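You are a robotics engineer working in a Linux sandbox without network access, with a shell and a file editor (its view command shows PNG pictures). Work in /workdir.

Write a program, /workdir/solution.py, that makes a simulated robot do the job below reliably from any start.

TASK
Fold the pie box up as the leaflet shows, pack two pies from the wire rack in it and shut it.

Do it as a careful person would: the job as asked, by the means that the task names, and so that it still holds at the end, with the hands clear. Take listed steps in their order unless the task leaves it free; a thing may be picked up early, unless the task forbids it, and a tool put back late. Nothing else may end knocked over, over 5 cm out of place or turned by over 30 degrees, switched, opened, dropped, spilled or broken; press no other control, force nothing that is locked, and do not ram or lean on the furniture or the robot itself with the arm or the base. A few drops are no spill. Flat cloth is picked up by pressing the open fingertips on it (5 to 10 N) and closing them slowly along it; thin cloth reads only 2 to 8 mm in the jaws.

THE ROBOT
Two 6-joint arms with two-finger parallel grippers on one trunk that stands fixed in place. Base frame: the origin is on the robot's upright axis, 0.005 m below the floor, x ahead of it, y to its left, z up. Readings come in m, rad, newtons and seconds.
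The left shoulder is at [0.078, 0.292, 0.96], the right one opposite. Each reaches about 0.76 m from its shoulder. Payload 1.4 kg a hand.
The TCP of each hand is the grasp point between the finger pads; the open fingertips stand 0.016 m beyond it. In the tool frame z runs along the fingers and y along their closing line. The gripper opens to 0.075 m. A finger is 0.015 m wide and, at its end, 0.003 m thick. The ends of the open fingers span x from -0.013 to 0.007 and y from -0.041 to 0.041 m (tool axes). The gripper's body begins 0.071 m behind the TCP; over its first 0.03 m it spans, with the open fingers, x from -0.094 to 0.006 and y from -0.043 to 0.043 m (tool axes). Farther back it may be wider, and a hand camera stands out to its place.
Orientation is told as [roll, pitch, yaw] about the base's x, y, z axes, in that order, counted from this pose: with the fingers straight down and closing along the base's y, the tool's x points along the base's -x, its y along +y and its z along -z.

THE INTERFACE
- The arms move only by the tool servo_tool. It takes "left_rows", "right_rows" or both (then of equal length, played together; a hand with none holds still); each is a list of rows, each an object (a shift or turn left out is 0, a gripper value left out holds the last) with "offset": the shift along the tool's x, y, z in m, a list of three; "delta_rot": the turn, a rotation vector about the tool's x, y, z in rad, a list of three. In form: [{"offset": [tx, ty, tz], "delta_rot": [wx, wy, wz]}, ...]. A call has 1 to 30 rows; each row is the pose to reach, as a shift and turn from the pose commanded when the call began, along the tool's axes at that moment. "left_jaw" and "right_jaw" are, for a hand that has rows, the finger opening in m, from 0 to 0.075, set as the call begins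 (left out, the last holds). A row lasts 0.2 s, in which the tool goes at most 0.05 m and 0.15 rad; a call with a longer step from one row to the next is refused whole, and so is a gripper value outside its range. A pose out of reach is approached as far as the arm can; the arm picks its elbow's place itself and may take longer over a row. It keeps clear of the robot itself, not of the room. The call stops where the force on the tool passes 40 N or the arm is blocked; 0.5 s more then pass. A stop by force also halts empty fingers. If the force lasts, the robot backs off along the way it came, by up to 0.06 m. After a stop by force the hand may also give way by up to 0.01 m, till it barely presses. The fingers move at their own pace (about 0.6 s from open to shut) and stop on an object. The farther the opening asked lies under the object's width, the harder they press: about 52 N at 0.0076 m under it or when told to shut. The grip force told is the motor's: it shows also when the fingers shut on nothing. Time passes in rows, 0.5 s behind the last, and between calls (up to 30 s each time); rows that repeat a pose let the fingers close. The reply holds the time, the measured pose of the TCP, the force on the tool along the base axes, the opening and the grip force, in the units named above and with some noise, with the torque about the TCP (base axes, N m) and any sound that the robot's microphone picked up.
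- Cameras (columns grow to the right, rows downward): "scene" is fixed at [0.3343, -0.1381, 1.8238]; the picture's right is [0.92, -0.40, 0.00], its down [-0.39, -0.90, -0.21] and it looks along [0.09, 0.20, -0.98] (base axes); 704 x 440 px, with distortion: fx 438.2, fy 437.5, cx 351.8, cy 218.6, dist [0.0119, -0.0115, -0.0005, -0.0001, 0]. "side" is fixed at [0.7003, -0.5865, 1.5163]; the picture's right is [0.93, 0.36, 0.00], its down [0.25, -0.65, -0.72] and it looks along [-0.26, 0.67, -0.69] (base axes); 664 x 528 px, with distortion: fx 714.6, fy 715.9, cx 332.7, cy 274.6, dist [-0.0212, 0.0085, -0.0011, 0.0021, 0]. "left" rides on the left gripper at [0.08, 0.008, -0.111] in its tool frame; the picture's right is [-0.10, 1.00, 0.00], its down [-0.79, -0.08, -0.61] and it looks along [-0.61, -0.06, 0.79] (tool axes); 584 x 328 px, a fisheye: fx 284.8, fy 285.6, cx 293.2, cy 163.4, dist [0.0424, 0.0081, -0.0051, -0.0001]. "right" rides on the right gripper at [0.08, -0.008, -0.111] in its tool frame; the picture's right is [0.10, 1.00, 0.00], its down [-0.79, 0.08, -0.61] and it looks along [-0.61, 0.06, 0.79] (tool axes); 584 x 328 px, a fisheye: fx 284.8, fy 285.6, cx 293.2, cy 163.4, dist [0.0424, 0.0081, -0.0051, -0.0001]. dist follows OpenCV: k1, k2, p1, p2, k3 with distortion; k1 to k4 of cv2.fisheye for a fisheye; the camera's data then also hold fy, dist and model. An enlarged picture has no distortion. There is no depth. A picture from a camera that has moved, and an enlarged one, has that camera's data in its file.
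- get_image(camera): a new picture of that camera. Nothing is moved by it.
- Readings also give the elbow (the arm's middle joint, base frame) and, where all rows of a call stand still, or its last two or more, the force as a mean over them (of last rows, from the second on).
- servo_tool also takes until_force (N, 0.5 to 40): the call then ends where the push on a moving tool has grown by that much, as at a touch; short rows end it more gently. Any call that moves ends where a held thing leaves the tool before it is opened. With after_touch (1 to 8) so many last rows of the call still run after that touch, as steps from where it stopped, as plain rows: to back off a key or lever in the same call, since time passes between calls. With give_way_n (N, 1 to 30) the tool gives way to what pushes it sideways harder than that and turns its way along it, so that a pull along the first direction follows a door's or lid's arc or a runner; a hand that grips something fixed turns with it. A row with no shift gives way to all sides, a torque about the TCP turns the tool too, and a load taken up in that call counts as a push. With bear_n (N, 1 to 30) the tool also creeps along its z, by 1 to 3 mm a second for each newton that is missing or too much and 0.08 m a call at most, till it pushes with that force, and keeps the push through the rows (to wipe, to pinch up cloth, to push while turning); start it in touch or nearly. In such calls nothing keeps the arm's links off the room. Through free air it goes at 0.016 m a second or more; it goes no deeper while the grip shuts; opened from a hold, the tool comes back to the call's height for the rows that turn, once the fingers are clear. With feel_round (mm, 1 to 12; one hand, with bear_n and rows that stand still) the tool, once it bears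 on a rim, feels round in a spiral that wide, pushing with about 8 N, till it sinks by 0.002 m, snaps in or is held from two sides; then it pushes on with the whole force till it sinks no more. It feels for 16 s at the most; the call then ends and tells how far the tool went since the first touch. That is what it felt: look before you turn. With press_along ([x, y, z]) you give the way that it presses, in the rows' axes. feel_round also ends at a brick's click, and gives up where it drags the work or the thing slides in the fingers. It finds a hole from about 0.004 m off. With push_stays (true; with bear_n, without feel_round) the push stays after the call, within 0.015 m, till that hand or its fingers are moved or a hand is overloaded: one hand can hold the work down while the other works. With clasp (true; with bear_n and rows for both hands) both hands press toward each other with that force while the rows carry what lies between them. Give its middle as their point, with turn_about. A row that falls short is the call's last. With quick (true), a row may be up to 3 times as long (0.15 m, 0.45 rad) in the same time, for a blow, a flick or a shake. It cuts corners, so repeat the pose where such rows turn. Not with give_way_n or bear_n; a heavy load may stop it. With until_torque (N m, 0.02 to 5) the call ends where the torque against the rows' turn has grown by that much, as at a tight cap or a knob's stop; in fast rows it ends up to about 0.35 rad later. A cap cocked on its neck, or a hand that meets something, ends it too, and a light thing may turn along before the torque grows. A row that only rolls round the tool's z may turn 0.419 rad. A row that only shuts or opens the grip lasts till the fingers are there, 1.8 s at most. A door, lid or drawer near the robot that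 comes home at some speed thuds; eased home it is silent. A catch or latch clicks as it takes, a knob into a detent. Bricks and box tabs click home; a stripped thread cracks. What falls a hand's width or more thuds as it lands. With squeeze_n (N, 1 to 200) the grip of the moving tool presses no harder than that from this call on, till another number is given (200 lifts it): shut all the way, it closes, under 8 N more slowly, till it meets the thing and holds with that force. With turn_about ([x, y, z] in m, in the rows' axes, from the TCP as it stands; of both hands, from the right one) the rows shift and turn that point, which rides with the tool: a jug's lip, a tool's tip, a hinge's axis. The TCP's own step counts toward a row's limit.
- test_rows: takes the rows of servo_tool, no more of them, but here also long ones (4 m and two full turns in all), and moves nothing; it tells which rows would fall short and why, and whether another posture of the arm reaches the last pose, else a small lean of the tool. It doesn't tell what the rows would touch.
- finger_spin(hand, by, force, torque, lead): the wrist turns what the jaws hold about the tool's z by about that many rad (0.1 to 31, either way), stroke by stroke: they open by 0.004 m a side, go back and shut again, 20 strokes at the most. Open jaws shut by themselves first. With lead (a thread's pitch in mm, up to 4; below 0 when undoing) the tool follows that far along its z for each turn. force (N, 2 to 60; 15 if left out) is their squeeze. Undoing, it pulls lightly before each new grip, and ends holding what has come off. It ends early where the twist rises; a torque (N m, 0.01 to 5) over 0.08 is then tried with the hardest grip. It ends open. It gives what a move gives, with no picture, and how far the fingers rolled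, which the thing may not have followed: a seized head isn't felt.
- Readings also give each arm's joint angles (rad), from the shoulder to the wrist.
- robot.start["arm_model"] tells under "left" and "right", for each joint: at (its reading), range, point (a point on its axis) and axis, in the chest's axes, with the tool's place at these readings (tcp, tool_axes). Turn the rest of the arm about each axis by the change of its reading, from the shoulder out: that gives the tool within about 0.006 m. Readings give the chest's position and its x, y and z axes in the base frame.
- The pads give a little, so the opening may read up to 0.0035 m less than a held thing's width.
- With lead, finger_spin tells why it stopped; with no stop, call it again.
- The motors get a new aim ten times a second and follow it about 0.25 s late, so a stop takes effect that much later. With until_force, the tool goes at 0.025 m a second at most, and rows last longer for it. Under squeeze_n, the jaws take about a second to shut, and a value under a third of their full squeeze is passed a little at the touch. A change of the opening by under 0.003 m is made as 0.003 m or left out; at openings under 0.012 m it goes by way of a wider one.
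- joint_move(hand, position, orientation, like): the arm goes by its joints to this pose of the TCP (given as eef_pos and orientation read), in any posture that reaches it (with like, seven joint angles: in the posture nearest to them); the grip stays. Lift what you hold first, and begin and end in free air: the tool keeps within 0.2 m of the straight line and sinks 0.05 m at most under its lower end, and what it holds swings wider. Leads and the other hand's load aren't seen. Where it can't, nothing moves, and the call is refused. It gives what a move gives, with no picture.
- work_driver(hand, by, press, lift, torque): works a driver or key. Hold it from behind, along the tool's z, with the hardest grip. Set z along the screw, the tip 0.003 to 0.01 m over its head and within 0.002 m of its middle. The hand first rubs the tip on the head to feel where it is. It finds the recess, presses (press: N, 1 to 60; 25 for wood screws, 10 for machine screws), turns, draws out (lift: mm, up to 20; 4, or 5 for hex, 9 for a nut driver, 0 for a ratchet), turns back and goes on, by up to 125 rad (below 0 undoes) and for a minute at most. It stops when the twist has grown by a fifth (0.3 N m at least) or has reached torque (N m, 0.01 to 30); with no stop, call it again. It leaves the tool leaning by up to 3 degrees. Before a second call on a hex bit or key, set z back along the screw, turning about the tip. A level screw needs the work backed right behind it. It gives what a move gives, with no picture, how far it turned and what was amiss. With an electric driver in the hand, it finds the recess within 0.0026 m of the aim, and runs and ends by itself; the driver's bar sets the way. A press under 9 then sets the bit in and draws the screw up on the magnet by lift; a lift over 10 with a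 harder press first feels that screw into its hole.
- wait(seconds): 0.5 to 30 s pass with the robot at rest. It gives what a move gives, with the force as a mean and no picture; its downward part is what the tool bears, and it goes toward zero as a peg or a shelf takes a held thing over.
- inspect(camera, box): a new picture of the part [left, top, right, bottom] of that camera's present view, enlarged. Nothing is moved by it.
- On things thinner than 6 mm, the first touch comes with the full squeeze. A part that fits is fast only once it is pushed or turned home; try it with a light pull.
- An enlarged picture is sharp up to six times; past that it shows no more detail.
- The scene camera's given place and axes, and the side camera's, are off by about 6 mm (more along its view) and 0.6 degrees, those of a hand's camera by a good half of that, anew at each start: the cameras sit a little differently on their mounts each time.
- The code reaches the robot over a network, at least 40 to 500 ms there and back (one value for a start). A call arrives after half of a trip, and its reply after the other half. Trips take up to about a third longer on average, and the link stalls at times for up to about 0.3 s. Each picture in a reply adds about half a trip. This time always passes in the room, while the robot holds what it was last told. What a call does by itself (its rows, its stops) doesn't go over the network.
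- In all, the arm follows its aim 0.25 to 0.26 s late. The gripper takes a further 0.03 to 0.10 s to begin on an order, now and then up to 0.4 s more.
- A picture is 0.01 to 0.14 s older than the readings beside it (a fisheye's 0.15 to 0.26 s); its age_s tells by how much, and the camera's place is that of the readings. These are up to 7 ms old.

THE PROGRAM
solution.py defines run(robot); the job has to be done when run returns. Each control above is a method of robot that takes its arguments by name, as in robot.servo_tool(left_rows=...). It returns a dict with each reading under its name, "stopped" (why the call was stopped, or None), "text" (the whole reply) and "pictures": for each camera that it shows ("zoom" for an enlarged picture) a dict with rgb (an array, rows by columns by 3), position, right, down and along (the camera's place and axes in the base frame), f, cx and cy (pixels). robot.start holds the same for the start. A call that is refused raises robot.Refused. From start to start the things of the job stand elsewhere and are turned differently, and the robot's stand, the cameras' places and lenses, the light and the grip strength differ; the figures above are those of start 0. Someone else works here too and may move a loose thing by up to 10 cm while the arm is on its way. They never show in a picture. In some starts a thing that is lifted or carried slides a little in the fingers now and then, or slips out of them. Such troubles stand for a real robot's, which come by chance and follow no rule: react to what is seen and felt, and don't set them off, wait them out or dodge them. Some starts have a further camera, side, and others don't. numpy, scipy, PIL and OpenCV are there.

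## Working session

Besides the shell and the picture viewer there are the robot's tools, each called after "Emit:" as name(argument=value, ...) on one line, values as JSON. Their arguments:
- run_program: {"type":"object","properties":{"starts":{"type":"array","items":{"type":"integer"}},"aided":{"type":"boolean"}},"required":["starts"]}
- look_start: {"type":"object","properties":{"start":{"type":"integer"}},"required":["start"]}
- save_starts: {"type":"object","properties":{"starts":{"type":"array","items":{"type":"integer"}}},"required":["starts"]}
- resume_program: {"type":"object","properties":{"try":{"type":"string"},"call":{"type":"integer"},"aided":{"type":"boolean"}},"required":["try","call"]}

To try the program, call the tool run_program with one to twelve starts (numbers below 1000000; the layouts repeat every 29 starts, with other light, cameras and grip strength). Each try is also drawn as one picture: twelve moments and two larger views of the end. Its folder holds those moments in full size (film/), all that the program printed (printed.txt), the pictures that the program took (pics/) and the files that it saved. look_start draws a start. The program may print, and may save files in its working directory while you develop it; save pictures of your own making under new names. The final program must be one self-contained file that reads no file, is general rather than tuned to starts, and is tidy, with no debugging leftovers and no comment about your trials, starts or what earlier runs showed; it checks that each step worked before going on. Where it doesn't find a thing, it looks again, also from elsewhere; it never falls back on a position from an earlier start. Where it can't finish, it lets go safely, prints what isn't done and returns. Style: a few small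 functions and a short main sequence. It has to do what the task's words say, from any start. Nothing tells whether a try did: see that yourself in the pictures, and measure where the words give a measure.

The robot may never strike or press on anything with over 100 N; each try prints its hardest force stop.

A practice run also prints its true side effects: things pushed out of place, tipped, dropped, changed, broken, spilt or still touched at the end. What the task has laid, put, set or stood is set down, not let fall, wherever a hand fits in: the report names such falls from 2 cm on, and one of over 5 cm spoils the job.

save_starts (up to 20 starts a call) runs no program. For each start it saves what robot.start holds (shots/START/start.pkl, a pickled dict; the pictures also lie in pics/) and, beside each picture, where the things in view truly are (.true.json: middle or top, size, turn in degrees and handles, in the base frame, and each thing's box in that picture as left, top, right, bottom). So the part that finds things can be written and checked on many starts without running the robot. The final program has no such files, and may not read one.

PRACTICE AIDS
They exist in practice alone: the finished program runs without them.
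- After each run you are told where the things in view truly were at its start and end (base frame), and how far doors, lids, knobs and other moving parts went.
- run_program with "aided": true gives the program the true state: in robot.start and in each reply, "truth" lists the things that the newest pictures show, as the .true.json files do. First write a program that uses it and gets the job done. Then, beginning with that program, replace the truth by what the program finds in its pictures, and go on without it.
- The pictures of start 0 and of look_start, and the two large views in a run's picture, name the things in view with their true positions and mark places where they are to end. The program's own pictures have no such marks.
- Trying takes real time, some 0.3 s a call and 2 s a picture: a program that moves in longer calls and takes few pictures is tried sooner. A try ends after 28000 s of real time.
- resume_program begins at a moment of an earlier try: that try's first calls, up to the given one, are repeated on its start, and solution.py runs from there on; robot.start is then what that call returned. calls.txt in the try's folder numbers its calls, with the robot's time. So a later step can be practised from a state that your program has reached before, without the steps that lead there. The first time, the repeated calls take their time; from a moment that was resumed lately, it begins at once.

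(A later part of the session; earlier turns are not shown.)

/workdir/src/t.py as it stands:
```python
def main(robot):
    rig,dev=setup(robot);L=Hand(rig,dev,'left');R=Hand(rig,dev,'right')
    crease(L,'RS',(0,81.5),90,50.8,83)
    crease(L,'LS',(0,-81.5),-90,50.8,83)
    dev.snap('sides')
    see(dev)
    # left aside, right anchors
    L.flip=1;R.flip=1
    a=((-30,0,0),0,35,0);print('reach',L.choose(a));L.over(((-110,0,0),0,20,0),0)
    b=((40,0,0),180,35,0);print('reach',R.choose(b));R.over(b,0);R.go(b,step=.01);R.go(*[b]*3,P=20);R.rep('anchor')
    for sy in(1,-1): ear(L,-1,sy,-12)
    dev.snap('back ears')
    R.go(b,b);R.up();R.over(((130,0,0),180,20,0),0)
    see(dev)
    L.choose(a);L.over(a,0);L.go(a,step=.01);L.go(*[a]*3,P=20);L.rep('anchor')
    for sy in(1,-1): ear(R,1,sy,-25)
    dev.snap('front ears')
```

```bash
cd /workdir && cat s/e_rig.py
```

```text
# ---------------------------------------------------------------- moving

Aim = namedtuple("Aim", "tool point width")     # pose of a hand, its point that touches, its opening
Plan = namedtuple("Plan", "cost hand way centres radii")
TIP = 14.5
TRUNK = solid(pose(), [(-100, -420, 0), (175, 420, 915)])


def fingers(frame, at, roll, width, pitch, flip, tip=0):
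    """A hand that points down a frame's z and closes along its x, then rolls about y and leans toward its camera.

    The finger on the low side of x (tip -1), that on the high side (1) or their middle (0) ends at the given point.
    """
    point = np.array([np.clip(pitch, -5.5, 6.5) * abs(tip), tip * flip * width / 2, TIP])
    return Aim(frame @ pose(ry(-roll) @ rz(-90 * flip) @ DOWN @ ry(-pitch), at) @ pose(at=-point), point, width)


def raised(aim, height):
    return aim._replace(tool=pose(at=[0, 0, height]) @ aim.tool)


def drawn_back(aim, way):
    return aim._replace(tool=aim.tool @ pose(at=[0, 0, -way]))


class Rig:
    """The robot with its two arms, and what it knows of the table."""

    def __init__(self, robot):
        self.robot = robot
        self.arms = {hand: Arm(hand, robot.start) for hand in HANDS}
        self.reply = robot.start
        self.box = None
        self.obstacles = []
        self.carrying = False
        self.adrift = False

    def read(self, reply):
        self.reply = reply
        for hand, arm in self.arms.items():
            joints = np.array(reply[hand + "_joint angles"])[JOINTS]
            arm.slack = np.clip(arm.slack + (joints - arm.joints) / 0.004, -1, 1)
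            arm.joints, arm.jaw = joints, reply[hand + "_grip_width"] * 1000
        note(self, reply)
        return reply

    def send(self, orders, options):
        """One call to the robot, with joint angles for both arms in each row."""
        for (hand, arm), part in zip(self.arms.items(), orders.swapaxes(0, 1)):
            if hand + "_rows" in options or (part != arm.order).any():
                options[hand + "_rows"] = [
                    {"offset": (step[:3, 3] / 1000).tolist(), "delta_rot": rotvec(step[:3, :3]).tolist()}
                    for step in inv(arm.chain(arm.order)[0]) @ arm.chain(part)[0]]
                arm.order = part[-1]
        return self.read(self.robot.servo_tool(**options))

    def play(self, tracks, loads={}, **options):
        """Run joint tracks together, in at least a row for each entry, while the loads change evenly."""
        count = max(map(len, tracks.values()))
        for count in range(count, 400):
            leads = {hand: self.arms[hand].orders(track, loads.get(hand, 0), count) for hand, track in tracks.items()}
            if all(self.arms[hand].fits_rows(leads[hand]) for hand in tracks):
                break
        for hand, track in tracks.items():
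            self.arms[hand].goal, self.arms[hand].load, options[hand + "_rows"] = track[-1], loads.get(hand, np.zeros(6)), []
        orders = np.stack([leads.get(hand, [arm.order] * count) for hand, arm in self.arms.items()], 1)
        while len(orders):
            reply = self.send(orders[:30], options)
            if not reply["stopped"] and "out of reach" not in reply["text"]:
                orders = orders[30:]
                continue
            for arm in self.arms.values():
                arm.order, self.adrift = arm.joints, True
            slip = re.search(r"row (\d+).*left the tool", reply["stopped"] or "")
            if not slip or self.carrying:
                raise Trouble(reply["stopped"] or "a move fell short")
            orders = orders[int(slip[1]) - 1:]       # card has only sprung off a finger: go on from there
            orders = np.concatenate([np.linspace([arm.joints for arm in self.arms.values()], orders[0], 6)[1:-1], orders])

    def track(self, hand, aims, step, swing):
        arm = self.arms[hand]
        track = arm.solve(through([arm.true(arm.goal)] + [aim.tool for aim in aims], step, swing)[1:])
        if arm.leeway(track).min() < 0:
            raise Trouble("out of reach")
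        return track

    def move(self, hand, *aims, push=(0, 0, 0), jaw=None, squeeze=200, step=20, swing=0.12):
        """Go straight through the aims, pushing at the last with a force given in the box's axes."""
        track = self.track(hand, aims, step, swing)
        load = self.arms[hand].strain(track[-1], self.box.frame[:3, :3] @ push, aims[-1].point)
        options = {} if jaw is None else {hand + "_jaw": min(jaw, 75) / 1000, "squeeze_n": squeeze}
        self.play({hand: track}, {hand: load}, **options)

    def force(self, most=17, **paths):
        """Go through aims against springy card: the motors are led by as much as the card bends the arms."""
        for aims in zip(*paths.values()):
            aims = {self.arms[hand]: aim for hand, aim in zip(paths, aims)}
            for _ in range(3):
                loads = {arm.hand: arm.load + arm.goal - arm.joints for arm in aims}
                if any(norm(arm.push(loads[arm.hand], aim.point)) > most for arm, aim in aims.items()):
                    raise Trouble("the card is jammed")
                jaws = {arm.hand + "_jaw": aim.width / 1000 for arm, aim in aims.items() if abs(aim.width - arm.jaw) > 3}
                self.play({arm.hand: self.track(arm.hand, [aim], 8, 0.07) for arm, aim in aims.items()}, loads, squeeze_n=200, **jaws)
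                if all(norm((arm.now() - aim.tool)[:3, 3]) < 7 for arm, aim in aims.items()):
                    break
            rep("force", *paths, snap=True)

    def grip(self, hand, jaw, squeeze=200):
        arm = self.arms[hand]
        self.play({hand: arm.goal[None]}, {hand: arm.load}, squeeze_n=squeeze, **{hand + "_jaw": jaw / 1000})
        return arm.jaw

    def wait(self, seconds):
        self.read(self.robot.wait(seconds=seconds))

    def press(self, hand, aim, push, beside=None):
        """Set the fingertip down gently, then bear on it."""
        self.move(hand, beside or raised(aim, 10))
        self.move(hand, aim, step=3, jaw=aim.width and aim.width + 3)
        self.move(hand, aim, aim, aim, push=push)

    def let_go(self):
        """After trouble: take the push off both hands and open them a little where they are."""
        for hand, arm in self.arms.items():
            with suppress(Trouble):
                self.play({hand: np.array([arm.joints] * 4)}, squeeze_n=200, **{hand + "_jaw": min(arm.jaw + 15, 75) / 1000})

    def regain(self):
        """A stop leaves it unsure what the motors were last told; a move by the joints settles that."""
        for hand, arm in self.arms.items():
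            tool = arm.chain(arm.order)[0]
            with suppress(self.robot.Refused):
                self.read(self.robot.joint_move(
                    hand=hand, position=(tool[:3, 3] / 1000).tolist(), like=np.insert(arm.order, 2, 0).tolist(),
                    orientation=Rotation.from_matrix(tool[:3, :3] @ DOWN).as_euler("xyz").tolist()))
        self.adrift = False

    def aloft(self, hand, joints):
        """The way straight up until the hand is over everything; it leans where its wrist can bend no more."""
        arm = self.arms[hand]
        tool, (centres, radii) = arm.true(joints), arm.balls(joints, 75)
        top = max(self.box.frame[2, 3] + 50, *(self.box.corners(name)[:, 2].max() for name in PANELS))
        rise = max(top + 45 - (centres[:, 2] - radii).min(), 1)
        tools = through([tool, pose(at=[0, 0, rise]) @ tool], 20, 1)
        for _ in range(5):
            track = arm.solve(tools)
            excess = np.maximum(track[:, 3:4] - max(joints[3], arm.limits[1, 3] - 0.08), 0)
            tools[:, :3, :3] = turn(-0.7 * excess * arm.chain(track)[2][:, 3]) @ tools[:, :3, :3]
        return track[:max(1, np.argmin(np.r_[arm.leeway(track), 0] > 0.03))]

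    def travel(self, goals, **jaws):
        """Take the hands up, across and down to these joint angles."""
        ups = {hand: self.aloft(hand, self.arms[hand].goal) for hand in goals}
        downs = {hand: self.aloft(hand, goals[hand])[::-1] for hand in goals}
        self.play(ups)
        if self.adrift:
            self.regain()
        count = max(int(np.abs(ups[hand][-1] - downs[hand][0]).sum() / 0.18) + 2 for hand in goals)
        self.play({hand: np.vstack([np.linspace(ups[hand][-1], downs[hand][0], count), downs[hand]]) for hand in goals},
                  **{hand + "_jaw": jaw / 1000 for hand, jaw in jaws.items()}, **{"squeeze_n": 200} if jaws else {})

    def approach(self, **aims):
        """Bring the hands to these aims, and a hand without one out of the way."""
        self.travel({hand: arm.solve(aims[hand].tool) if hand in aims else arm.rest for hand, arm in self.arms.items()},
                    **{hand: aim.width for hand, aim in aims.items()})

    def plans(self, hand, aims_of, *choices, touching=(), also=(), down=0, dislike=lambda *way: 0):
        """The ways to do a move that the arm can reach, also while it is led to press down; the roomiest first."""
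        arm, ways = self.arms[hand], list(product(*choices))
        tools, points, widths = (np.array(part) for part in zip(*(zip(*aims_of(*way)) for way in ways)))
        joints = arm.solve(tools)
        led = joints + arm.strain(joints, [0, 0, -down], points[0, 0])
        (centres, radii), (ordered, _) = arm.balls(joints, widths), arm.balls(led, widths)
        table = solid(self.box.frame, [(-2000, -2000, -500), (2000, 2000, 0)])
        room = np.array([np.minimum(arm.leeway(joints), arm.leeway(led) + 0.02) * 150 - 5,
                         np.minimum(clearance(centres, radii, [TRUNK]), clearance(ordered, radii, [TRUNK])),
                         clearance(centres, radii, self.box.solids(touching)) * 2,
                         clearance(centres, radii, [table, *self.obstacles, *also])]).min(-1)
        cost = np.exp(-room / 8).sum(0) + [dislike(*way) for way in ways]
        return [Plan(cost[i], hand, ways[i], np.r_[centres[i], ordered[i, :1]], radii)
                for i in np.argsort(cost) if room[:2, i].min() > 0]


def best(*groups):
    """The cheapest plan, or the cheapest pair of plans that keep clear of each other."""
    def cost(plans):
        if len(plans) == 1:
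            return plans[0].cost
        one, other = plans
        gaps = cdist(one.centres.reshape(-1, 3), other.centres.reshape(-1, 3))
        gap = (gaps - np.resize(one.radii, len(gaps))[:, None] - np.resize(other.radii, gaps.shape[1])).min()
        return one.cost + other.cost + np.exp((12 - gap) / 8) + np.exp((20 - gap) / 25)
    if not all(groups):
        raise Trouble("out of reach")
    chosen = min(product(groups[0][:8], *groups[1:]), key=cost)
    rep("plan %.2f %s" % (cost(chosen), [(p.hand[0], round(float(p.cost), 2), p.way) for p in chosen]), plain=True)
    return cost(chosen), *chosen
```

```bash
cd /workdir && cat s/g_fold.py s/h_pies.py
```

```text
# ---------------------------------------------------------------- folding

FLIPS = (1, -1)
SIDES = ("left side", "right side")
EARS = ("left front ear", "right front ear", "left back ear", "right back ear")
FRONT = ("front wall", "wall top", "inner wall")
LID = ("back wall", "lid", "flap", "left wing", "right wing")


def other(hand):
    return HANDS[hand == "left"]


def upright(pitch, *rest):
    return (pitch / 60) ** 2


def holder(rig, hand, x, y, spin, roll, pitch):
    """Shut fingers that hold the blank down at a spot."""
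    spot = place(rig.box.frame, [x, y, 0])
    frame = pose(rz(heading(spot - rig.arms[hand].foot) + 90 + spin), spot)
    return fingers(frame, (0, 0, 0), roll, 0, pitch, 1, -1)


def holding_plans(rig, hand, xs, touching=()):
    def aims(*way):
        aim = holder(rig, hand, *way)
        return [aim, raised(aim, 50)]
    return rig.plans(hand, aims, xs, (-35, 0, 35), (-90, -45, 0, 45, 90), (-35, -18, 0, 18, 35), (0, 15, 30),
                     touching=touching, down=20, dislike=lambda x, y, spin, roll, pitch: (y / 150) ** 2 + (roll ** 2 + pitch ** 2) / 8000)


def either(rig, aims_of, *choices, **options):
    return sorted((plan for hand in HANDS for plan in rig.plans(hand, aims_of, *choices, **options)), key=lambda plan: plan.cost)


def pair(rig, aims_of, choices, spots, **options):
    """The best plans for either hand to do a move while the other holds the blank down at one of the spots."""
    works = [rig.plans(hand, aims_of, *choices, **options) for hand in HANDS]
    pairs = [best(work, holding_plans(rig, other(work[0].hand), spots)) for work in works if work]
    if not pairs:
        raise Trouble("out of reach")
    return min(pairs, key=lambda plans: plans[0])[1:]


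def hold_down(rig, plan, start, along=0, down=20):
    """One hand holds the blank down while the other gets ready."""
    aim = holder(rig, plan.hand, *plan.way)
    rig.approach(**{plan.hand: raised(aim, 10), other(plan.hand): start})
    rig.press(plan.hand, aim, (along, 0, -down))


def lift_edge(rig, hand, aim, edge, rolled):
    """One fingertip holds the flat card down; the other is squeezed against the edge and lifts it as the hand rolls."""
    foot = edge - 71.3
    rig.press(hand, aim(foot, 0, -2.6, 72), (0, 0, -20), beside=aim(foot - 2, 10, -2.6, 75))
    rig.grip(hand, 0, squeeze=8)
    rig.move(hand, *[aim(foot + 1 + 8 * part, 0, rolled * part, 70.5 - 8 * part)
                     for part in np.linspace(0, 1, round(rolled / 2.5))], push=(0, 0, -20), jaw=0, squeeze=16)
    rep("lifted", hand)
    rig.move(hand, *[aim(foot + 9, 3, rolled - 2, rig.arms[hand].jaw)] * 2)
    rig.move(hand, aim(foot + 3, 10, rolled - 7, 66), aim(foot, 12, 0, 72), jaw=75)


def bend_edge(rig, hand, aim, edge, length, rolled):
    """Span the panel from its crease to its edge and roll the hand."""
    width = edge + 12
    rig.press(hand, aim(-5, 0, -2.6, width), (0, 0, -11), beside=aim(-8, 10, -2.6, width + 6))
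    rig.move(hand, aim(-2, 0, rolled, rig.grip(hand, 0, squeeze=13)), push=(0, 0, -8), swing=0.08)
    rig.wait(2)
    rep("bent", hand)
    width = rig.arms[hand].jaw
    eased = max(0.62 * rolled - 11 - 0.38 * np.degrees(np.arccos(min(width / length, 1))), 0)
    rig.move(hand, aim(-2, 1, eased, width))
    rig.move(hand, *[aim(width / 3 - 25, 8, eased, 60 + width / 4)] * 2, aim(width / 2 - 30, 12, 0, 75), jaw=75)


def overbend(rig, hand, aim, length, angle):
    """One fingertip holds the card down inside while the other closes and pushes the panel far over."""
    foot, reach = -length - 10, length - 9
    span = np.array([reach * cos(angle) - foot, reach * sin(angle)])
    steps = [(33, width) for width in np.linspace(length + 13, norm(span) + 6, 6)] + [(min(heading(span), 33), norm(span))]
    rig.press(hand, aim(foot, 0, -2.6, 72), (0, 0, -16), beside=aim(foot + 4, 10, -2.6, 75))
    for roll, width in steps:
        rig.move(hand, aim(foot, 0, roll, width), push=(0, 0, -22), jaw=width, swing=0.07)
        rep("over", hand)
    rig.wait(4)
    for width in (38, 50, 62, 75):
        rig.move(hand, aim(foot, 0, 33, width), push=(0, 0, -14), jaw=width)
    rig.move(hand, aim(foot + 4, 10, 0, 75))


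def crease(rig, name, wanted):
    """Bend a panel of the lying blank a stage farther toward the angle that it shall keep, with one hand."""
    hinge, length, angle = rig.box.hinge(name), rig.box.length(name), rig.box.angles[name]
    if name == "wall top":
        length, angle = length + rig.box.length("inner wall"), angle + rig.box.angles["inner wall"]
    edge, needed = length * cos(angle) + CARD * sin(angle), 1.58 * wanted + 14
    if angle < 7:
        rolled = 36 if name == "wall top" else 22.5
        keys, stroke, *values = [(edge - 73, 10, 0, 75), (edge - 62, 0, rolled, 62)], lift_edge, edge, rolled
    elif angle < 60:
        rolled = np.clip(needed - 30, 20, 48)
        keys, stroke, *values = [(-8, 10, 0, edge + 18), (-2, 0, rolled, edge)], bend_edge, edge, length, rolled
    else:
        keys, stroke, *values = [(-length, 20, 0, 75), (-length - 10, 0, 33, 30)], overbend, length, needed
    _, plan = best(either(rig, lambda *way: [fingers(hinge, (x, 0, z), *rest, *way, -1) for x, z, *rest in keys],
                          (0, -10, 10, 20), FLIPS, touching=(name,), down=22, dislike=lambda pitch, flip: abs(pitch) / 20))

    def aim(x, z, roll, width):
        return fingers(hinge, (x, 0, z), roll, width, *plan.way, -1)
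    rig.approach(**{plan.hand: aim(*keys[0])})
    stroke(rig, plan.hand, aim, *values)


def sprung(angle):
    """The angle that a crease keeps after it was held at this one."""
    return 0.63 * (angle - 14)


def pinch(box, name, grip, flip, askew=0, width=3):
    """Jaws on the two faces of a panel.

    A grip tells how far from the crease and how far along it the fingers end, and from which side they come.
    """
    angle, (radius, along, side) = box.angles[name], grip
    return fingers(box.hinge(name), (radius * cos(angle), along, radius * sin(angle)), max(angle, askew) - 90, width,
                   side * flip, flip)


def shift_box(rig, frame):
    """Take the box by a standing side and slide it to another place."""
    boxes = [Box(one, rig.box.angles) for one in through([rig.box.frame, frame], 40, 0.2)]

    def aims(name, side, flip):
        return [pinch(box, name, (24, 0, side), flip) for box in boxes]
    _, plan = best(either(rig, aims, SIDES, (0, 15, -15, 30, -30), FLIPS, touching=SIDES))
    steps = aims(*plan.way)
    rig.approach(**{plan.hand: drawn_back(steps[0], 45)._replace(width=34)})
    rig.move(plan.hand, steps[0])
    rig.grip(plan.hand, 0)
    rig.move(plan.hand, *[raised(aim, 3) for aim in steps], steps[-1], step=12, swing=0.06)
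    rig.grip(plan.hand, 25)
    rig.move(plan.hand, drawn_back(steps[-1], 45))
    rig.box = boxes[-1]


def tip_box(rig, name, end):
    """Take the box by a side and tip it over a wall's crease, so that the table folds that wall."""
    hinge = rig.box.hinge(name)
    boxes = [Box(hinge @ pose(ry(angle)) @ inv(hinge) @ rig.box.frame, {**rig.box.angles, name: angle})
             for angle in np.linspace(0, end, 7)]

    def aims(side, along, lean, flip):
        return [pinch(box, side, (18, along, lean), flip) for box in boxes]
    _, plan = best(either(rig, aims, SIDES, (0, -20, 20), (0, 15, -15, 30, -30), FLIPS, touching=SIDES,
                          also=boxes[-1].solids(set(PANELS) - set(FRONT + LID))))
    steps = aims(*plan.way)
    rig.approach(**{plan.hand: drawn_back(steps[0], 50)._replace(width=34)})
    rig.move(plan.hand, steps[0])
    rig.grip(plan.hand, 0)
    rig.force(**{plan.hand: steps[1:] + steps[-1:]})
    rig.wait(2)
    rig.move(plan.hand, *steps[::-1], swing=0.08)
    rep("down", plan.hand, snap=True)
    rig.grip(plan.hand, 25)
    rig.move(plan.hand, drawn_back(steps[0], 50))
    rig.box.angles[name] = sprung(end)


def turn_panel(rig, name, end, grips, spots, before={}, during={}):
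    """Take a panel by its faces and turn it about its crease while the other hand holds the blank down.

    Jaws that start askew turn the panel as they shut, which spares the wrist some of the turn.
    """
    start = rig.box.angles[name]

    def aims(grip, flip, askew, count=5):
        taken = rig.box.folded({**before, name: max(start, askew)})
        return [pinch(rig.box, name, grip, flip, askew, 34 + 0.8 * askew)] + [
            pinch(taken.folded({**during, name: end}, part), name, grip, flip, askew) for part in np.linspace(0, 1, count)]
    work, hold = pair(rig, aims, (grips, FLIPS, (0, 25, 45)), spots, touching=(name,),
                      dislike=lambda grip, flip, askew: grips.index(grip) / 20 + askew / 150)
    ready, taken, *turned = aims(*work.way, 10)
    hold_down(rig, hold, drawn_back(ready, 45), down=16)
    rig.move(work.hand, ready)
    rep("ready", work.hand, snap=True)
    rig.move(work.hand, taken, step=8, jaw=20 + work.way[2] / 4)
    rig.grip(work.hand, 0)
    rep("shut", work.hand)
    rig.move(work.hand, *turned, swing=0.13)
    rig.force(**{work.hand: turned[-1:] * 2})
    rig.wait(2)
    rep("turned", work.hand, snap=True)
    held, rig.box = rig.box.folded({**before, **during, name: end}), rig.box.folded({name: sprung(end)})
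    eased = [pinch(held.folded(rig.box.angles, part), name, *work.way) for part in np.linspace(0, 1, 9)]
    rig.move(work.hand, *eased, swing=0.14)
    rig.grip(work.hand, 16)
    rig.move(work.hand, drawn_back(eased[-1], 45))


def fold_ear(rig, name):
    side, up = PANELS[name].parent, np.sign(rig.box.hinge(name)[2, 1])
    turn_panel(rig, name, 160, [(43, 5 * up, up * (90 + lean)) for lean in (0, -10, 10, -20, 20, -30)],
               (-200, -150, -95, -30, 30) + (95, 160) * int(rig.box.angles["front wall"] < 5), before={side: max(rig.box.angles[side], 84)})


# The upper fingertip (x, z), the hand's roll and its opening, from the front wall's crease.
CURL = [(120, 22, -35, 0), (90, 22, -40, 0), (76, 52, -45, 15), (57, 73, -45, 30), (34, 86, -45, 44), (12, 90, -45, 44),
        (-3, 90, -43, 44), (-13, 83, -40, 44), (-17, 72, -35, 44), (-18, 62, -30, 44), (-20, 55, -25, 50), (-25, 52, -20, 56),
        (-32, 51, -15, 62), (-39, 47, -10, 70), (-41, 40, -6, 74), (-39, 33, -3, 70), (-36, 27, 0, 65), (-33, 21, 0, 59),
        (-29, 16, 0, 51), (-26, 12, 0, 45)]


def roll_front(rig):
    """One finger holds the front wall up, the other rolls the inner wall over the ears; a pinch takes its tabs to the slots."""
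    def aims(*way, path=CURL):
        return [fingers(rig.box.hinge("front wall"), (x, 0, z), roll, width, *way, -1) for x, z, roll, width in path]
    _, work, hold = best(rig.plans("right", lambda *way: aims(*way)[::3], (-10, 0, 10, 20, 30), FLIPS,
                                   touching=FRONT + EARS[:2], dislike=upright),
                         holding_plans(rig, "left", (-45, -32, -20)))
    steps = aims(*work.way)
    hold_down(rig, hold, drawn_back(steps[0], 25), down=22)
    rig.force(right=steps)
    rig.move("right", *aims(*work.way, path=[(-8, 10, 0, 10)]), jaw=30)
    rig.grip("right", 0)
    rep("pinch", "right")
    rig.grip("right", 30)


def press_tabs(rig):
    """Press on the wall's top over each tab."""
    for y in (-40, 40):
        def aims(roll, flip):
            return [fingers(rig.box.hinge("front wall") @ pose(rz(90), [-3.2, y, 52]), (0, 0, 0), roll, 0, 0, flip)]
        _, plan = best(either(rig, aims, (0, -15, 15), FLIPS, touching=FRONT + EARS, down=22, dislike=upright))
        aim, = aims(*plan.way)
        rig.approach(**{plan.hand: raised(aim, 15)})
        rig.press(plan.hand, aim, (0, 0, -12))
        rig.move(plan.hand, aim, aim, push=(0, 0, -24))
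        rep("tab", plan.hand)
        rig.move(plan.hand, aim, aim, raised(aim, 15))


def steadier(rig, y, spin, lean):
    """Shut fingers that lie on the front wall's top with their slanted edge, leaning away from the lid."""
    frame = rig.box.frame @ pose(rz(spin), [65, y, 53])
    point = np.array([-14.0, 0, 3.5])
    return Aim(frame @ pose(DOWN @ ry(lean)) @ pose(at=-point), point, 0)


def steadying_plans(rig):
    def aims(*way):
        aim = steadier(rig, *way)
        return [aim, raised(aim, 40)]
    return rig.plans("right", aims, (0, -25, 25), (0, -20, 20, -40, 40), (55, 48), touching=FRONT + EARS, down=20,
                     dislike=lambda y, spin, lean: (y / 80) ** 2 + (spin / 80) ** 2)


def steady(rig, plan, start):
    aim = steadier(rig, *plan.way)
    rig.approach(right=raised(aim, 12), left=start)
    rig.press("right", aim, (-5, 0, -18))
    rep("steady", "right", snap=True)
    return aim


def behind(box, wall, name, radius, gap=CARD + 1):
    """A spot on the outer face of a panel, so far from its crease, as seen from the crease of a wall."""
    return place(inv(box.hinge(wall)) @ box.hinge(name) @ pose(ry(-box.angles[name])), [radius, 0, -gap])


def astride(frame, upper, lower, *way):
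    """A hand with its two fingertips at two spots, or with the upper one there where it would lie too flat."""
    span = (lower - upper)[::2]
    return fingers(frame, upper, max(heading(span), -62), min(norm(span), 74), *way, -1)


def lift_lid(rig, end=58):
    """Take the lying lid by its flap and lift it, so that the back wall's crease gives."""
    def aims(side, flip, count=4):
        return [pinch(rig.box.folded({"back wall": end - 8, "lid": 11}, part), "flap", (24, 0, side), flip)
                for part in np.linspace(0, 1, count)]
    _, work, hold = best(rig.plans("left", aims, (0, 15, -15, 30, -30), FLIPS, touching=LID), steadying_plans(rig))
    steps = aims(*work.way, 10)
    held = steady(rig, hold, drawn_back(steps[0], 45)._replace(width=28))
    rig.move("left", steps[0])
    rig.grip("left", 0)
    rig.force(left=steps[1:] + steps[-1:])
    rig.wait(2)
    rig.move("left", *steps[:2:-1])
    rep("eased", "left", "right", snap=True)
    rig.grip("left", 34)
    rig.move("left", drawn_back(steps[3], 45))
    rig.move("right", held, held, raised(held, 20))
    rig.box.angles["back wall"] = sprung(end - 8)


def raise_back(rig):
    """Push the back wall upright with a finger behind the end of the lid."""
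    def aims(*way):
        return [fingers(rig.box.hinge("back wall"), behind(rig.box.folded({"back wall": wall, "lid": 0}), "back wall", "lid", 110),
                        np.interp(wall, [20, 90], [-55, -40]), 0, *way, -1)
                for wall in np.linspace(max(rig.box.angles["back wall"] - 16, 5), 99, 9)]
    _, work, hold = best(rig.plans("left", aims, (0, 15, -15, 30, -30), FLIPS, touching=LID, dislike=upright), steadying_plans(rig))
    steps = aims(*work.way)
    held = steady(rig, hold, drawn_back(steps[0], 55))
    rig.force(left=steps)
    rig.wait(3)
    rig.move("left", *steps[:1:-1], drawn_back(steps[2], 55))
    rig.move("right", held, held, raised(held, 20))


def shut_lid(rig):
    """The left hand brings back wall and lid over and holds them; the right tucks the flap in behind the front wall."""
    box, sag = rig.box, rig.box.angles["lid"]
    swing = [(wall, sag, 62 * (sag < 25)) for wall in np.linspace(box.angles["back wall"] - 6, 91, 6)]
    swing += [(91, sag, radius) for radius in (20, 40) if sag >= 25] + [(91, lid, 62) for lid in np.arange(56, sag + 6, -8)[::-1]]
    tuck = [(63, flap) for flap in np.linspace(box.angles["flap"], 104, 7)] + [(lid, 104) for lid in (63, 63, 66, 69, 72, 74)]
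    leave = [(76, 2), (78, 4), (80, 7), (81, 10), (82, 14), (83, 20), (84, 30)]

    def pushers(steps, *way):
        bent = [(box.folded({"back wall": wall, "lid": lid}), radius) for wall, lid, radius in steps]
        return [astride(box.hinge("back wall"), behind(one, "back wall", "lid", radius), behind(one, "back wall", "back wall", 38, 0), *way)
                for one, radius in bent]

    def tuckers(*way):
        spots = [behind(box.folded({"back wall": 90, "lid": lid, "flap": flap}), "front wall", "flap", 32) for lid, flap in tuck]
        spots += [spots[-1] + [away, 0, 2 + away / 2] for _, away in leave]
        return [fingers(box.hinge("front wall"), spot, max(-25 - 4 * i, -50), 0, *way) for i, spot in enumerate(spots)]
    _, left, right = best(
        rig.plans("left", lambda *way: [drawn_back(*pushers(swing[:1], *way), 70), *pushers(swing[::3] + [(91, 90, 62)], *way)],
                  (0, 15, -15, 30, -30), FLIPS, touching=LID + EARS, dislike=upright),
        rig.plans("right", lambda *way: tuckers(*way)[::6], (0, 15, -15, 30, -30), FLIPS, touching=FRONT + EARS, dislike=upright))

    def holding(lids):
        return pushers([(91, lid, 62) for lid in lids], *left.way)
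    steps, tucks = pushers(swing, *left.way), tuckers(*right.way)
    held = steady(rig, best([left], steadying_plans(rig))[2], drawn_back(steps[0], 70))
    rig.force(left=steps)
    rig.move("right", held, held, raised(held, 10), drawn_back(raised(held, 10), 70))
    rep("released", "left", snap=True)
    rig.force(left=holding([60, 63, 63]))
    rig.travel({"right": rig.arms["right"].solve(drawn_back(tucks[0], 30).tool)})
    rig.force(left=holding([lid for lid, _ in tuck + leave]), right=tucks, most=27)
    rep("tucked", "left", snap=True)
    *steps, shut = holding([87, 90, 92, 92])
    rig.force(left=steps, most=27)
    rig.move("left", shut, shut, push=(0, 0, -20))
    rig.wait(5)
    rep("pressed", "left", snap=True)
    rig.move("left", shut, shut, raised(shut, 30), step=5)
    rep("up", "left", snap=True)


# ---------------------------------------------------------------- packing

def pack_pie(rig, pie, y):
    """Set a pie down in the box, so far from its middle."""
    def aims(spin, pitch, flip):
        bed = rig.box.frame @ pose(rz(spin), [-5, y, 15.5])
        return [drawn_back(fingers(frame, (0, 0, 2), 0, width, pitch, flip), -9) for frame, width in ((pie, 75), (bed, 58))]
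    _, plan = best(either(rig, aims, (90, -90), (0, 10, -10, 20, -20, 30, 40), FLIPS, dislike=lambda spin, pitch, flip: upright(pitch)))
    hand, (take, put) = plan.hand, aims(*plan.way)
    rig.approach(**{hand: raised(take, 40)})
    rig.move(hand, take, step=10)
    rig.grip(hand, 0, squeeze=4)
    rig.wait(1.5)
    rep("pie %.1f" % rig.reply[hand + "_grasp_force"], hand, snap=True)
    rig.travel({hand: rig.arms[hand].solve(raised(put, 60).tool)})
    rig.move(hand, raised(put, 10), step=10)
    rig.move(hand, put, step=3)
    rep("set", hand, snap=True)
    rig.grip(hand, 58)
    rig.move(hand, raised(put, 60), step=10)
```

```bash
cd /workdir && cat t.py dev.py build.py last.sh truth.py mont.py rect.py
```

```text
look=true_look
def main(robot):
    rig=setup(robot);SNAP[:]=[5,0,dict(p=(-30,0,70),half=170)]
    lift_lid(rig);look(rig)
    raise_back(rig);look(rig)
    shut_lid(rig);look(rig);snap('end',half=130)
import pickle,time,re,traceback
np.set_printoptions(precision=3,suppress=True,linewidth=200)
_LOG=[];_ST={};_print=print
def print(*a):
    _LOG.append(' '.join(map(str,a)));open('log.txt','w').write('\n'.join(_LOG)+'\n')
SH={'left side':'LS','right side':'RS','left front ear':'LF','right front ear':'RF','left back ear':'LB','right back ear':'RB','front wall':'FW','wall top':'WT','inner wall':'IW','back wall':'BW','lid':'LID','flap':'FL','left wing':'LW','right wing':'RW'}
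TN={'flap':'lid flap','left wing':'left lid wing','right wing':'right lid wing'}
class D: led=0;ang={};told={};B=None;ims=[];rig=None;n=0;things={};pies=[];tilt=0;calls=0;shots=[]
def upd(r):
    T={t['name']:t for t in r.get('truth',[])};D.things.update(T)
    D.pies=[t for t in r.get('truth',[]) if t['name']=='pie'] or D.pies
    D.ang.update({k:T['pie box '+TN.get(k,k)]['now'] for k in SH if 'pie box '+TN.get(k,k) in T})
    if 'pie box' in T:
        b=T['pie box'];y0=heading(D.B[:3,0]) if D.B is not None else heading(D.rig.box.frame[:3,0]) if D.rig.box else -65
        D.tilt=b['tilt'];D.B=pose(rz((b['yaw']-y0)%180-90+y0),np.array([*b['centre'][:2],(b['centre'][2]+sum(b['foot_top_z']))/3])*1000)
def note(rig,r):
    D.rig=rig;upd(r)
    _ST[round(r['time'],2)]={h:[getattr(a,k).round(5).tolist() for k in('order','goal','load','slack')] for h,a in rig.arms.items()}|{'ang':dict(D.ang),'B':None if D.B is None else D.B.round(4).tolist()}
    ex=[l for l in r['text'].split('\n') if not re.match(r'(time|left_|right_|chest|left joints|right joints|truth)',l)]
    ex+=[l for l in r['text'].split('\n') if re.search('click|sound|heard|thud',l) and l not in ex]
    if ex and not r.get('pictures'): print('NOTE',[e[:150] for e in ex])
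def led(rig,h):
    a=rig.arms[h];tool,pts,ax=a.chain(a.joints);F=np.array(rig.reply[h+'_contact_force']);M=np.array(rig.reply[h+'_torque'])
    o=a.joints-(ax*(np.cross(tool[:3,3]-pts,F)/1000+M)).sum(-1)/STIFFNESS
    return ((o-a.order)*1000).round(),(a.chain(o)[0]-a.chain(a.order)[0])[:3,3].round()
SNAP=[0,0]
def rep(label='',*hs,plain=False,**k):
    o=label;f=lambda v:' '.join('%d'%round(x) for x in v);rig=D.rig
    if not plain:
        o+=' t%.0f'%rig.reply['time']
        if D.B is not None:
            d=inv(rig.box.frame)@D.B;ch={k:v for k,v in D.ang.items() if abs(v-D.told.get(k,0))>1.9};D.told.update(ch)
            o+=' [%s] %.0f/%.0f |'%(f(d[:3,3]),heading(d[:3,0]),D.tilt)+' '.join('%s%.0f'%(SH[k],v) for k,v in ch.items())
        for h in hs: a=rig.arms[h];R=rig.box.frame[:3,:3].T;o+=' |e[%s] w%.0f P[%s]'%(f(R@(place(a.now(),[0,0,16])-place(a.true(a.goal),[0,0,16]))),a.jaw,f(R@a.push(a.load+a.goal-a.joints,[0,0,14])))+(' %s %s'%led(rig,h) if D.led else '')
    print(o)
    if k.get('snap') and SNAP[0]:
        SNAP[1]+=1
        if SNAP[1]%SNAP[0]==0: snap(label,**SNAP[2])
def snap(label='',cam='side',p=(0,0,30),half=160):
    rig=D.rig
    if cam in HANDS: r=rig.robot.get_image(camera=cam);im=r['pictures'][cam]['rgb']
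    else:
        cam=cam if cam in D.start['pictures'] else 'scene'
        c=D.start['pictures'][cam];d=place(inv(camera_pose(c))@rig.box.frame,p);u,v=pixels(c,d);h=half*c['f']/d[2];H,W=(c.get('shape') or c['rgb'].shape)[:2]
        r=rig.robot.inspect(camera=cam,box=[int(max(0,u-h)),int(max(0,v-h*H/W)),int(min(W,u+h)),int(min(H,v+h*H/W))]);im=r['pictures']['zoom']['rgb']
    upd(r)
    im=cv2.resize(im[...,::-1],None,fx=400/im.shape[1],fy=400/im.shape[1],interpolation=cv2.INTER_AREA);im=cv2.copyMakeBorder(im,0,400,0,0,0)[:316].copy()
    cv2.putText(im,label,(3,13),0,0.4,(0,255,255),1);D.ims.append(im)
    L=D.ims+[0*im]*(-len(D.ims)%4 if len(D.ims)>4 else 0);cv2.imwrite('snaps.jpg',np.vstack([np.hstack(L[i:i+4]) for i in range(0,len(L),4)]))
def true_look(rig,*a,**k):
    rig.approach()
    for c in('side','scene'):
        if c in D.start['pictures']: upd(rig.robot.get_image(camera=c));note(rig,{**rig.reply,'truth':[]})
    rig.box=Box(D.B.copy());rig.box.angles.update(D.ang)
    if abs(D.B[2,3]-BOX0[2][3])<1.5: rig.box.frame[2,3]=BOX0[2][3]
    rep('look')
def setup(robot):
    class R0: start=START
    D.start=START;rig=D.rig=Rig(R0);rig.robot=robot;D.B=np.array(BOX0)
    for h in HANDS: rig.arms[h].error=np.array(CAL[h])
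    rig.read(robot.start);rig.box=Box(D.B.copy());rig.box.angles.update(D.ang)
    ts=[t for t in STATES if t<robot.start['time']+0.3]
    if ts and robot.start['time']>0:
        print('resume',robot.start['time'],max(ts))
        for h,a in rig.arms.items(): a.order,a.goal,a.load,a.slack=map(np.array,STATES[max(ts)][h])
        D.ang={**STATES[max(ts)].get('ang',{}),**D.ang};rig.box.angles.update(D.ang)
        if STATES[max(ts)].get('B'): D.B=np.array(STATES[max(ts)]['B']);upd(robot.start);rig.box.frame=pose(rz(heading(D.B[:3,0])),D.B[:3,3])
    return rig
def run(robot):
    try: main(robot)
    except Exception as e: print('EXC',repr(e),[(f.name,f.lineno) for f in traceback.extract_tb(e.__traceback__)])
    pickle.dump(_ST,open('states.pkl','wb'))
import sys,pickle,numpy as np,os,glob
from truth import start
from cal1 import truebox
s=int(sys.argv[1]);st=start(s);C=pickle.load(open('CAL.pkl','rb'))
S={k:v for k,v in st.items() if k not in('pictures','text')}
S['pictures']={c:{**{k:(v.tolist() if isinstance(v,np.ndarray) else v) for k,v in p.items() if k!='rgb'},'shape':p['rgb'].shape} for c,p in st['pictures'].items()}
src=''.join(open(f).read() for f in sorted(glob.glob('s/[a-y]_*.py'))+['dev.py','t.py'])
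K=np.ones(39);K[:3]=K[18:36]=1000;B=truebox(s);B[:3,3]*=1000
src+=f"\nSTART={S!r}\nCAL={ {h:(K*C[s,h]).tolist() for h in('left','right')}!r}\nBOX0={B.tolist()!r}\n"
ST={}
for r in os.environ.get('FROM','').split():
    N=pickle.load(open(glob.glob(f'runs/{r}_start{s}/states.pkl')[0],'rb'));ST={t:v for t,v in ST.items() if t<min(N)+.01};ST={**N,**ST}
src+=f"STATES={ST!r}\n"
open('solution.py','w').write(src);compile(src,'s','exec')
d=$(ls -dt runs/*/ | head -1); echo $d; cut -c1-230 $d/log.txt | sed 's/\. /  /g; s/\.\]/]/g; s/  */ /g; s/\[ /[/g; s/-0 /0 /g; s/ tilt 0//'; rm -f v/s.jpg; [ -f $d/snaps.jpg ] && cp $d/snaps.jpg v/s.jpg; date
tail -1 $d/calls.txt
import json,pickle,numpy as np
def truth(s):
    T={};pies=[]
    for c in ['scene','side','left','right']:
        try: t=json.load(open(f'shots/{s}/pics/000_{c}.true.json'))['things']
        except: continue
        for x in t:
            if x['name']=='pie':
                if x['centre'] not in [p['centre'] for p in pies]: pies.append(x)
            else: T[x['name']]=x
    return T,pies
def start(s): return pickle.load(open(f'shots/{s}/start.pkl','rb'))
if __name__=='__main__':
  names=set()
  for s in range(40):
    T,pies=truth(s)
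    names|=set(T)
    b=T['pie box'];f=T.get('pie box lid',T.get('pie box back wall'))
    d=-(np.array(f['centre'])-b['centre'])
    st=start(s)
    print(s,b['centre'],'front %.0f'%np.degrees(np.arctan2(d[1],d[0])),[(p['centre'][:2],p['yaw']) for p in pies],len(T),st['pictures']['scene']['position'],st['pictures']['scene']['f'],st['pictures'].get('side',{}).get('position'),st['left_eef_pos'],st['right_eef_pos'])
  print(names)
import sys,cv2,numpy as np
def mont(files,out,cols=3,scale=1.0,labels=None):
    ims=[cv2.imread(f) if isinstance(f,str) else f for f in files]
    ims=[cv2.resize(i,None,fx=scale,fy=scale,interpolation=cv2.INTER_AREA if scale<1 else cv2.INTER_CUBIC) for i in ims]
    h=max(i.shape[0] for i in ims);w=max(i.shape[1] for i in ims)
    rows=(len(ims)+cols-1)//cols
    M=np.zeros((rows*h,cols*w,3),np.uint8)
    for k,i in enumerate(ims):
        r,c=divmod(k,cols);M[r*h:r*h+i.shape[0],c*w:c*w+i.shape[1]]=i
        l=labels[k] if labels else (files[k] if isinstance(files[k],str) else str(k))
        cv2.putText(M,l[-34:],(c*w+4,r*h+14),0,0.45,(0,255,255),1)
    cv2.imwrite(out,M)
if __name__=='__main__':
    mont(sys.argv[4:],sys.argv[1],int(sys.argv[2]),float(sys.argv[3]))
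import json,cv2,numpy as np
def loadpic(f):
    c=json.load(open(f.replace('.png','.json')));c={k:(np.array(v) if isinstance(v,list) else v) for k,v in c.items()};c['rgb']=cv2.imread(f)[...,::-1].copy();return c
def proj(c,P):
    d=P-c['position'];z=d@c['along'];return np.stack([c['cx']+c['f']*(d@c['right'])/z,c['cy']+c['f']*(d@c['down'])/z],-1)
if __name__=='__main__':
    out=[]
    for f in['005','006']:
        c=loadpic(f'runs/003_start7/pics/{f}_zoom.png')
        S=3.6
        X,Y=np.meshgrid(np.arange(-310,200,1/S),np.arange(150,-150,-1/S))
        a=np.radians(-58.6)
        P=np.stack([0.4813+(X*np.cos(a)-Y*np.sin(a))/1000,0.0887+(X*np.sin(a)+Y*np.cos(a))/1000,0*X+0.7248],-1)
        uv=proj(c,P).astype(np.float32)
        im=cv2.remap(c['rgb'][...,::-1],uv[...,0],uv[...,1],cv2.INTER_CUBIC)
        im=cv2.convertScaleAbs(im,alpha=1.6,beta=-40)
        for x in range(-300,200,10):
            for y in range(-140,150,10):
                cv2.circle(im,(int((x+310)*S),int((150-y)*S)),2 if x%50==0 and y%50==0 else 1,(255,0,0),-1)
        out.append(im)
    cv2.imwrite('v/a.jpg',np.vstack(out))
```

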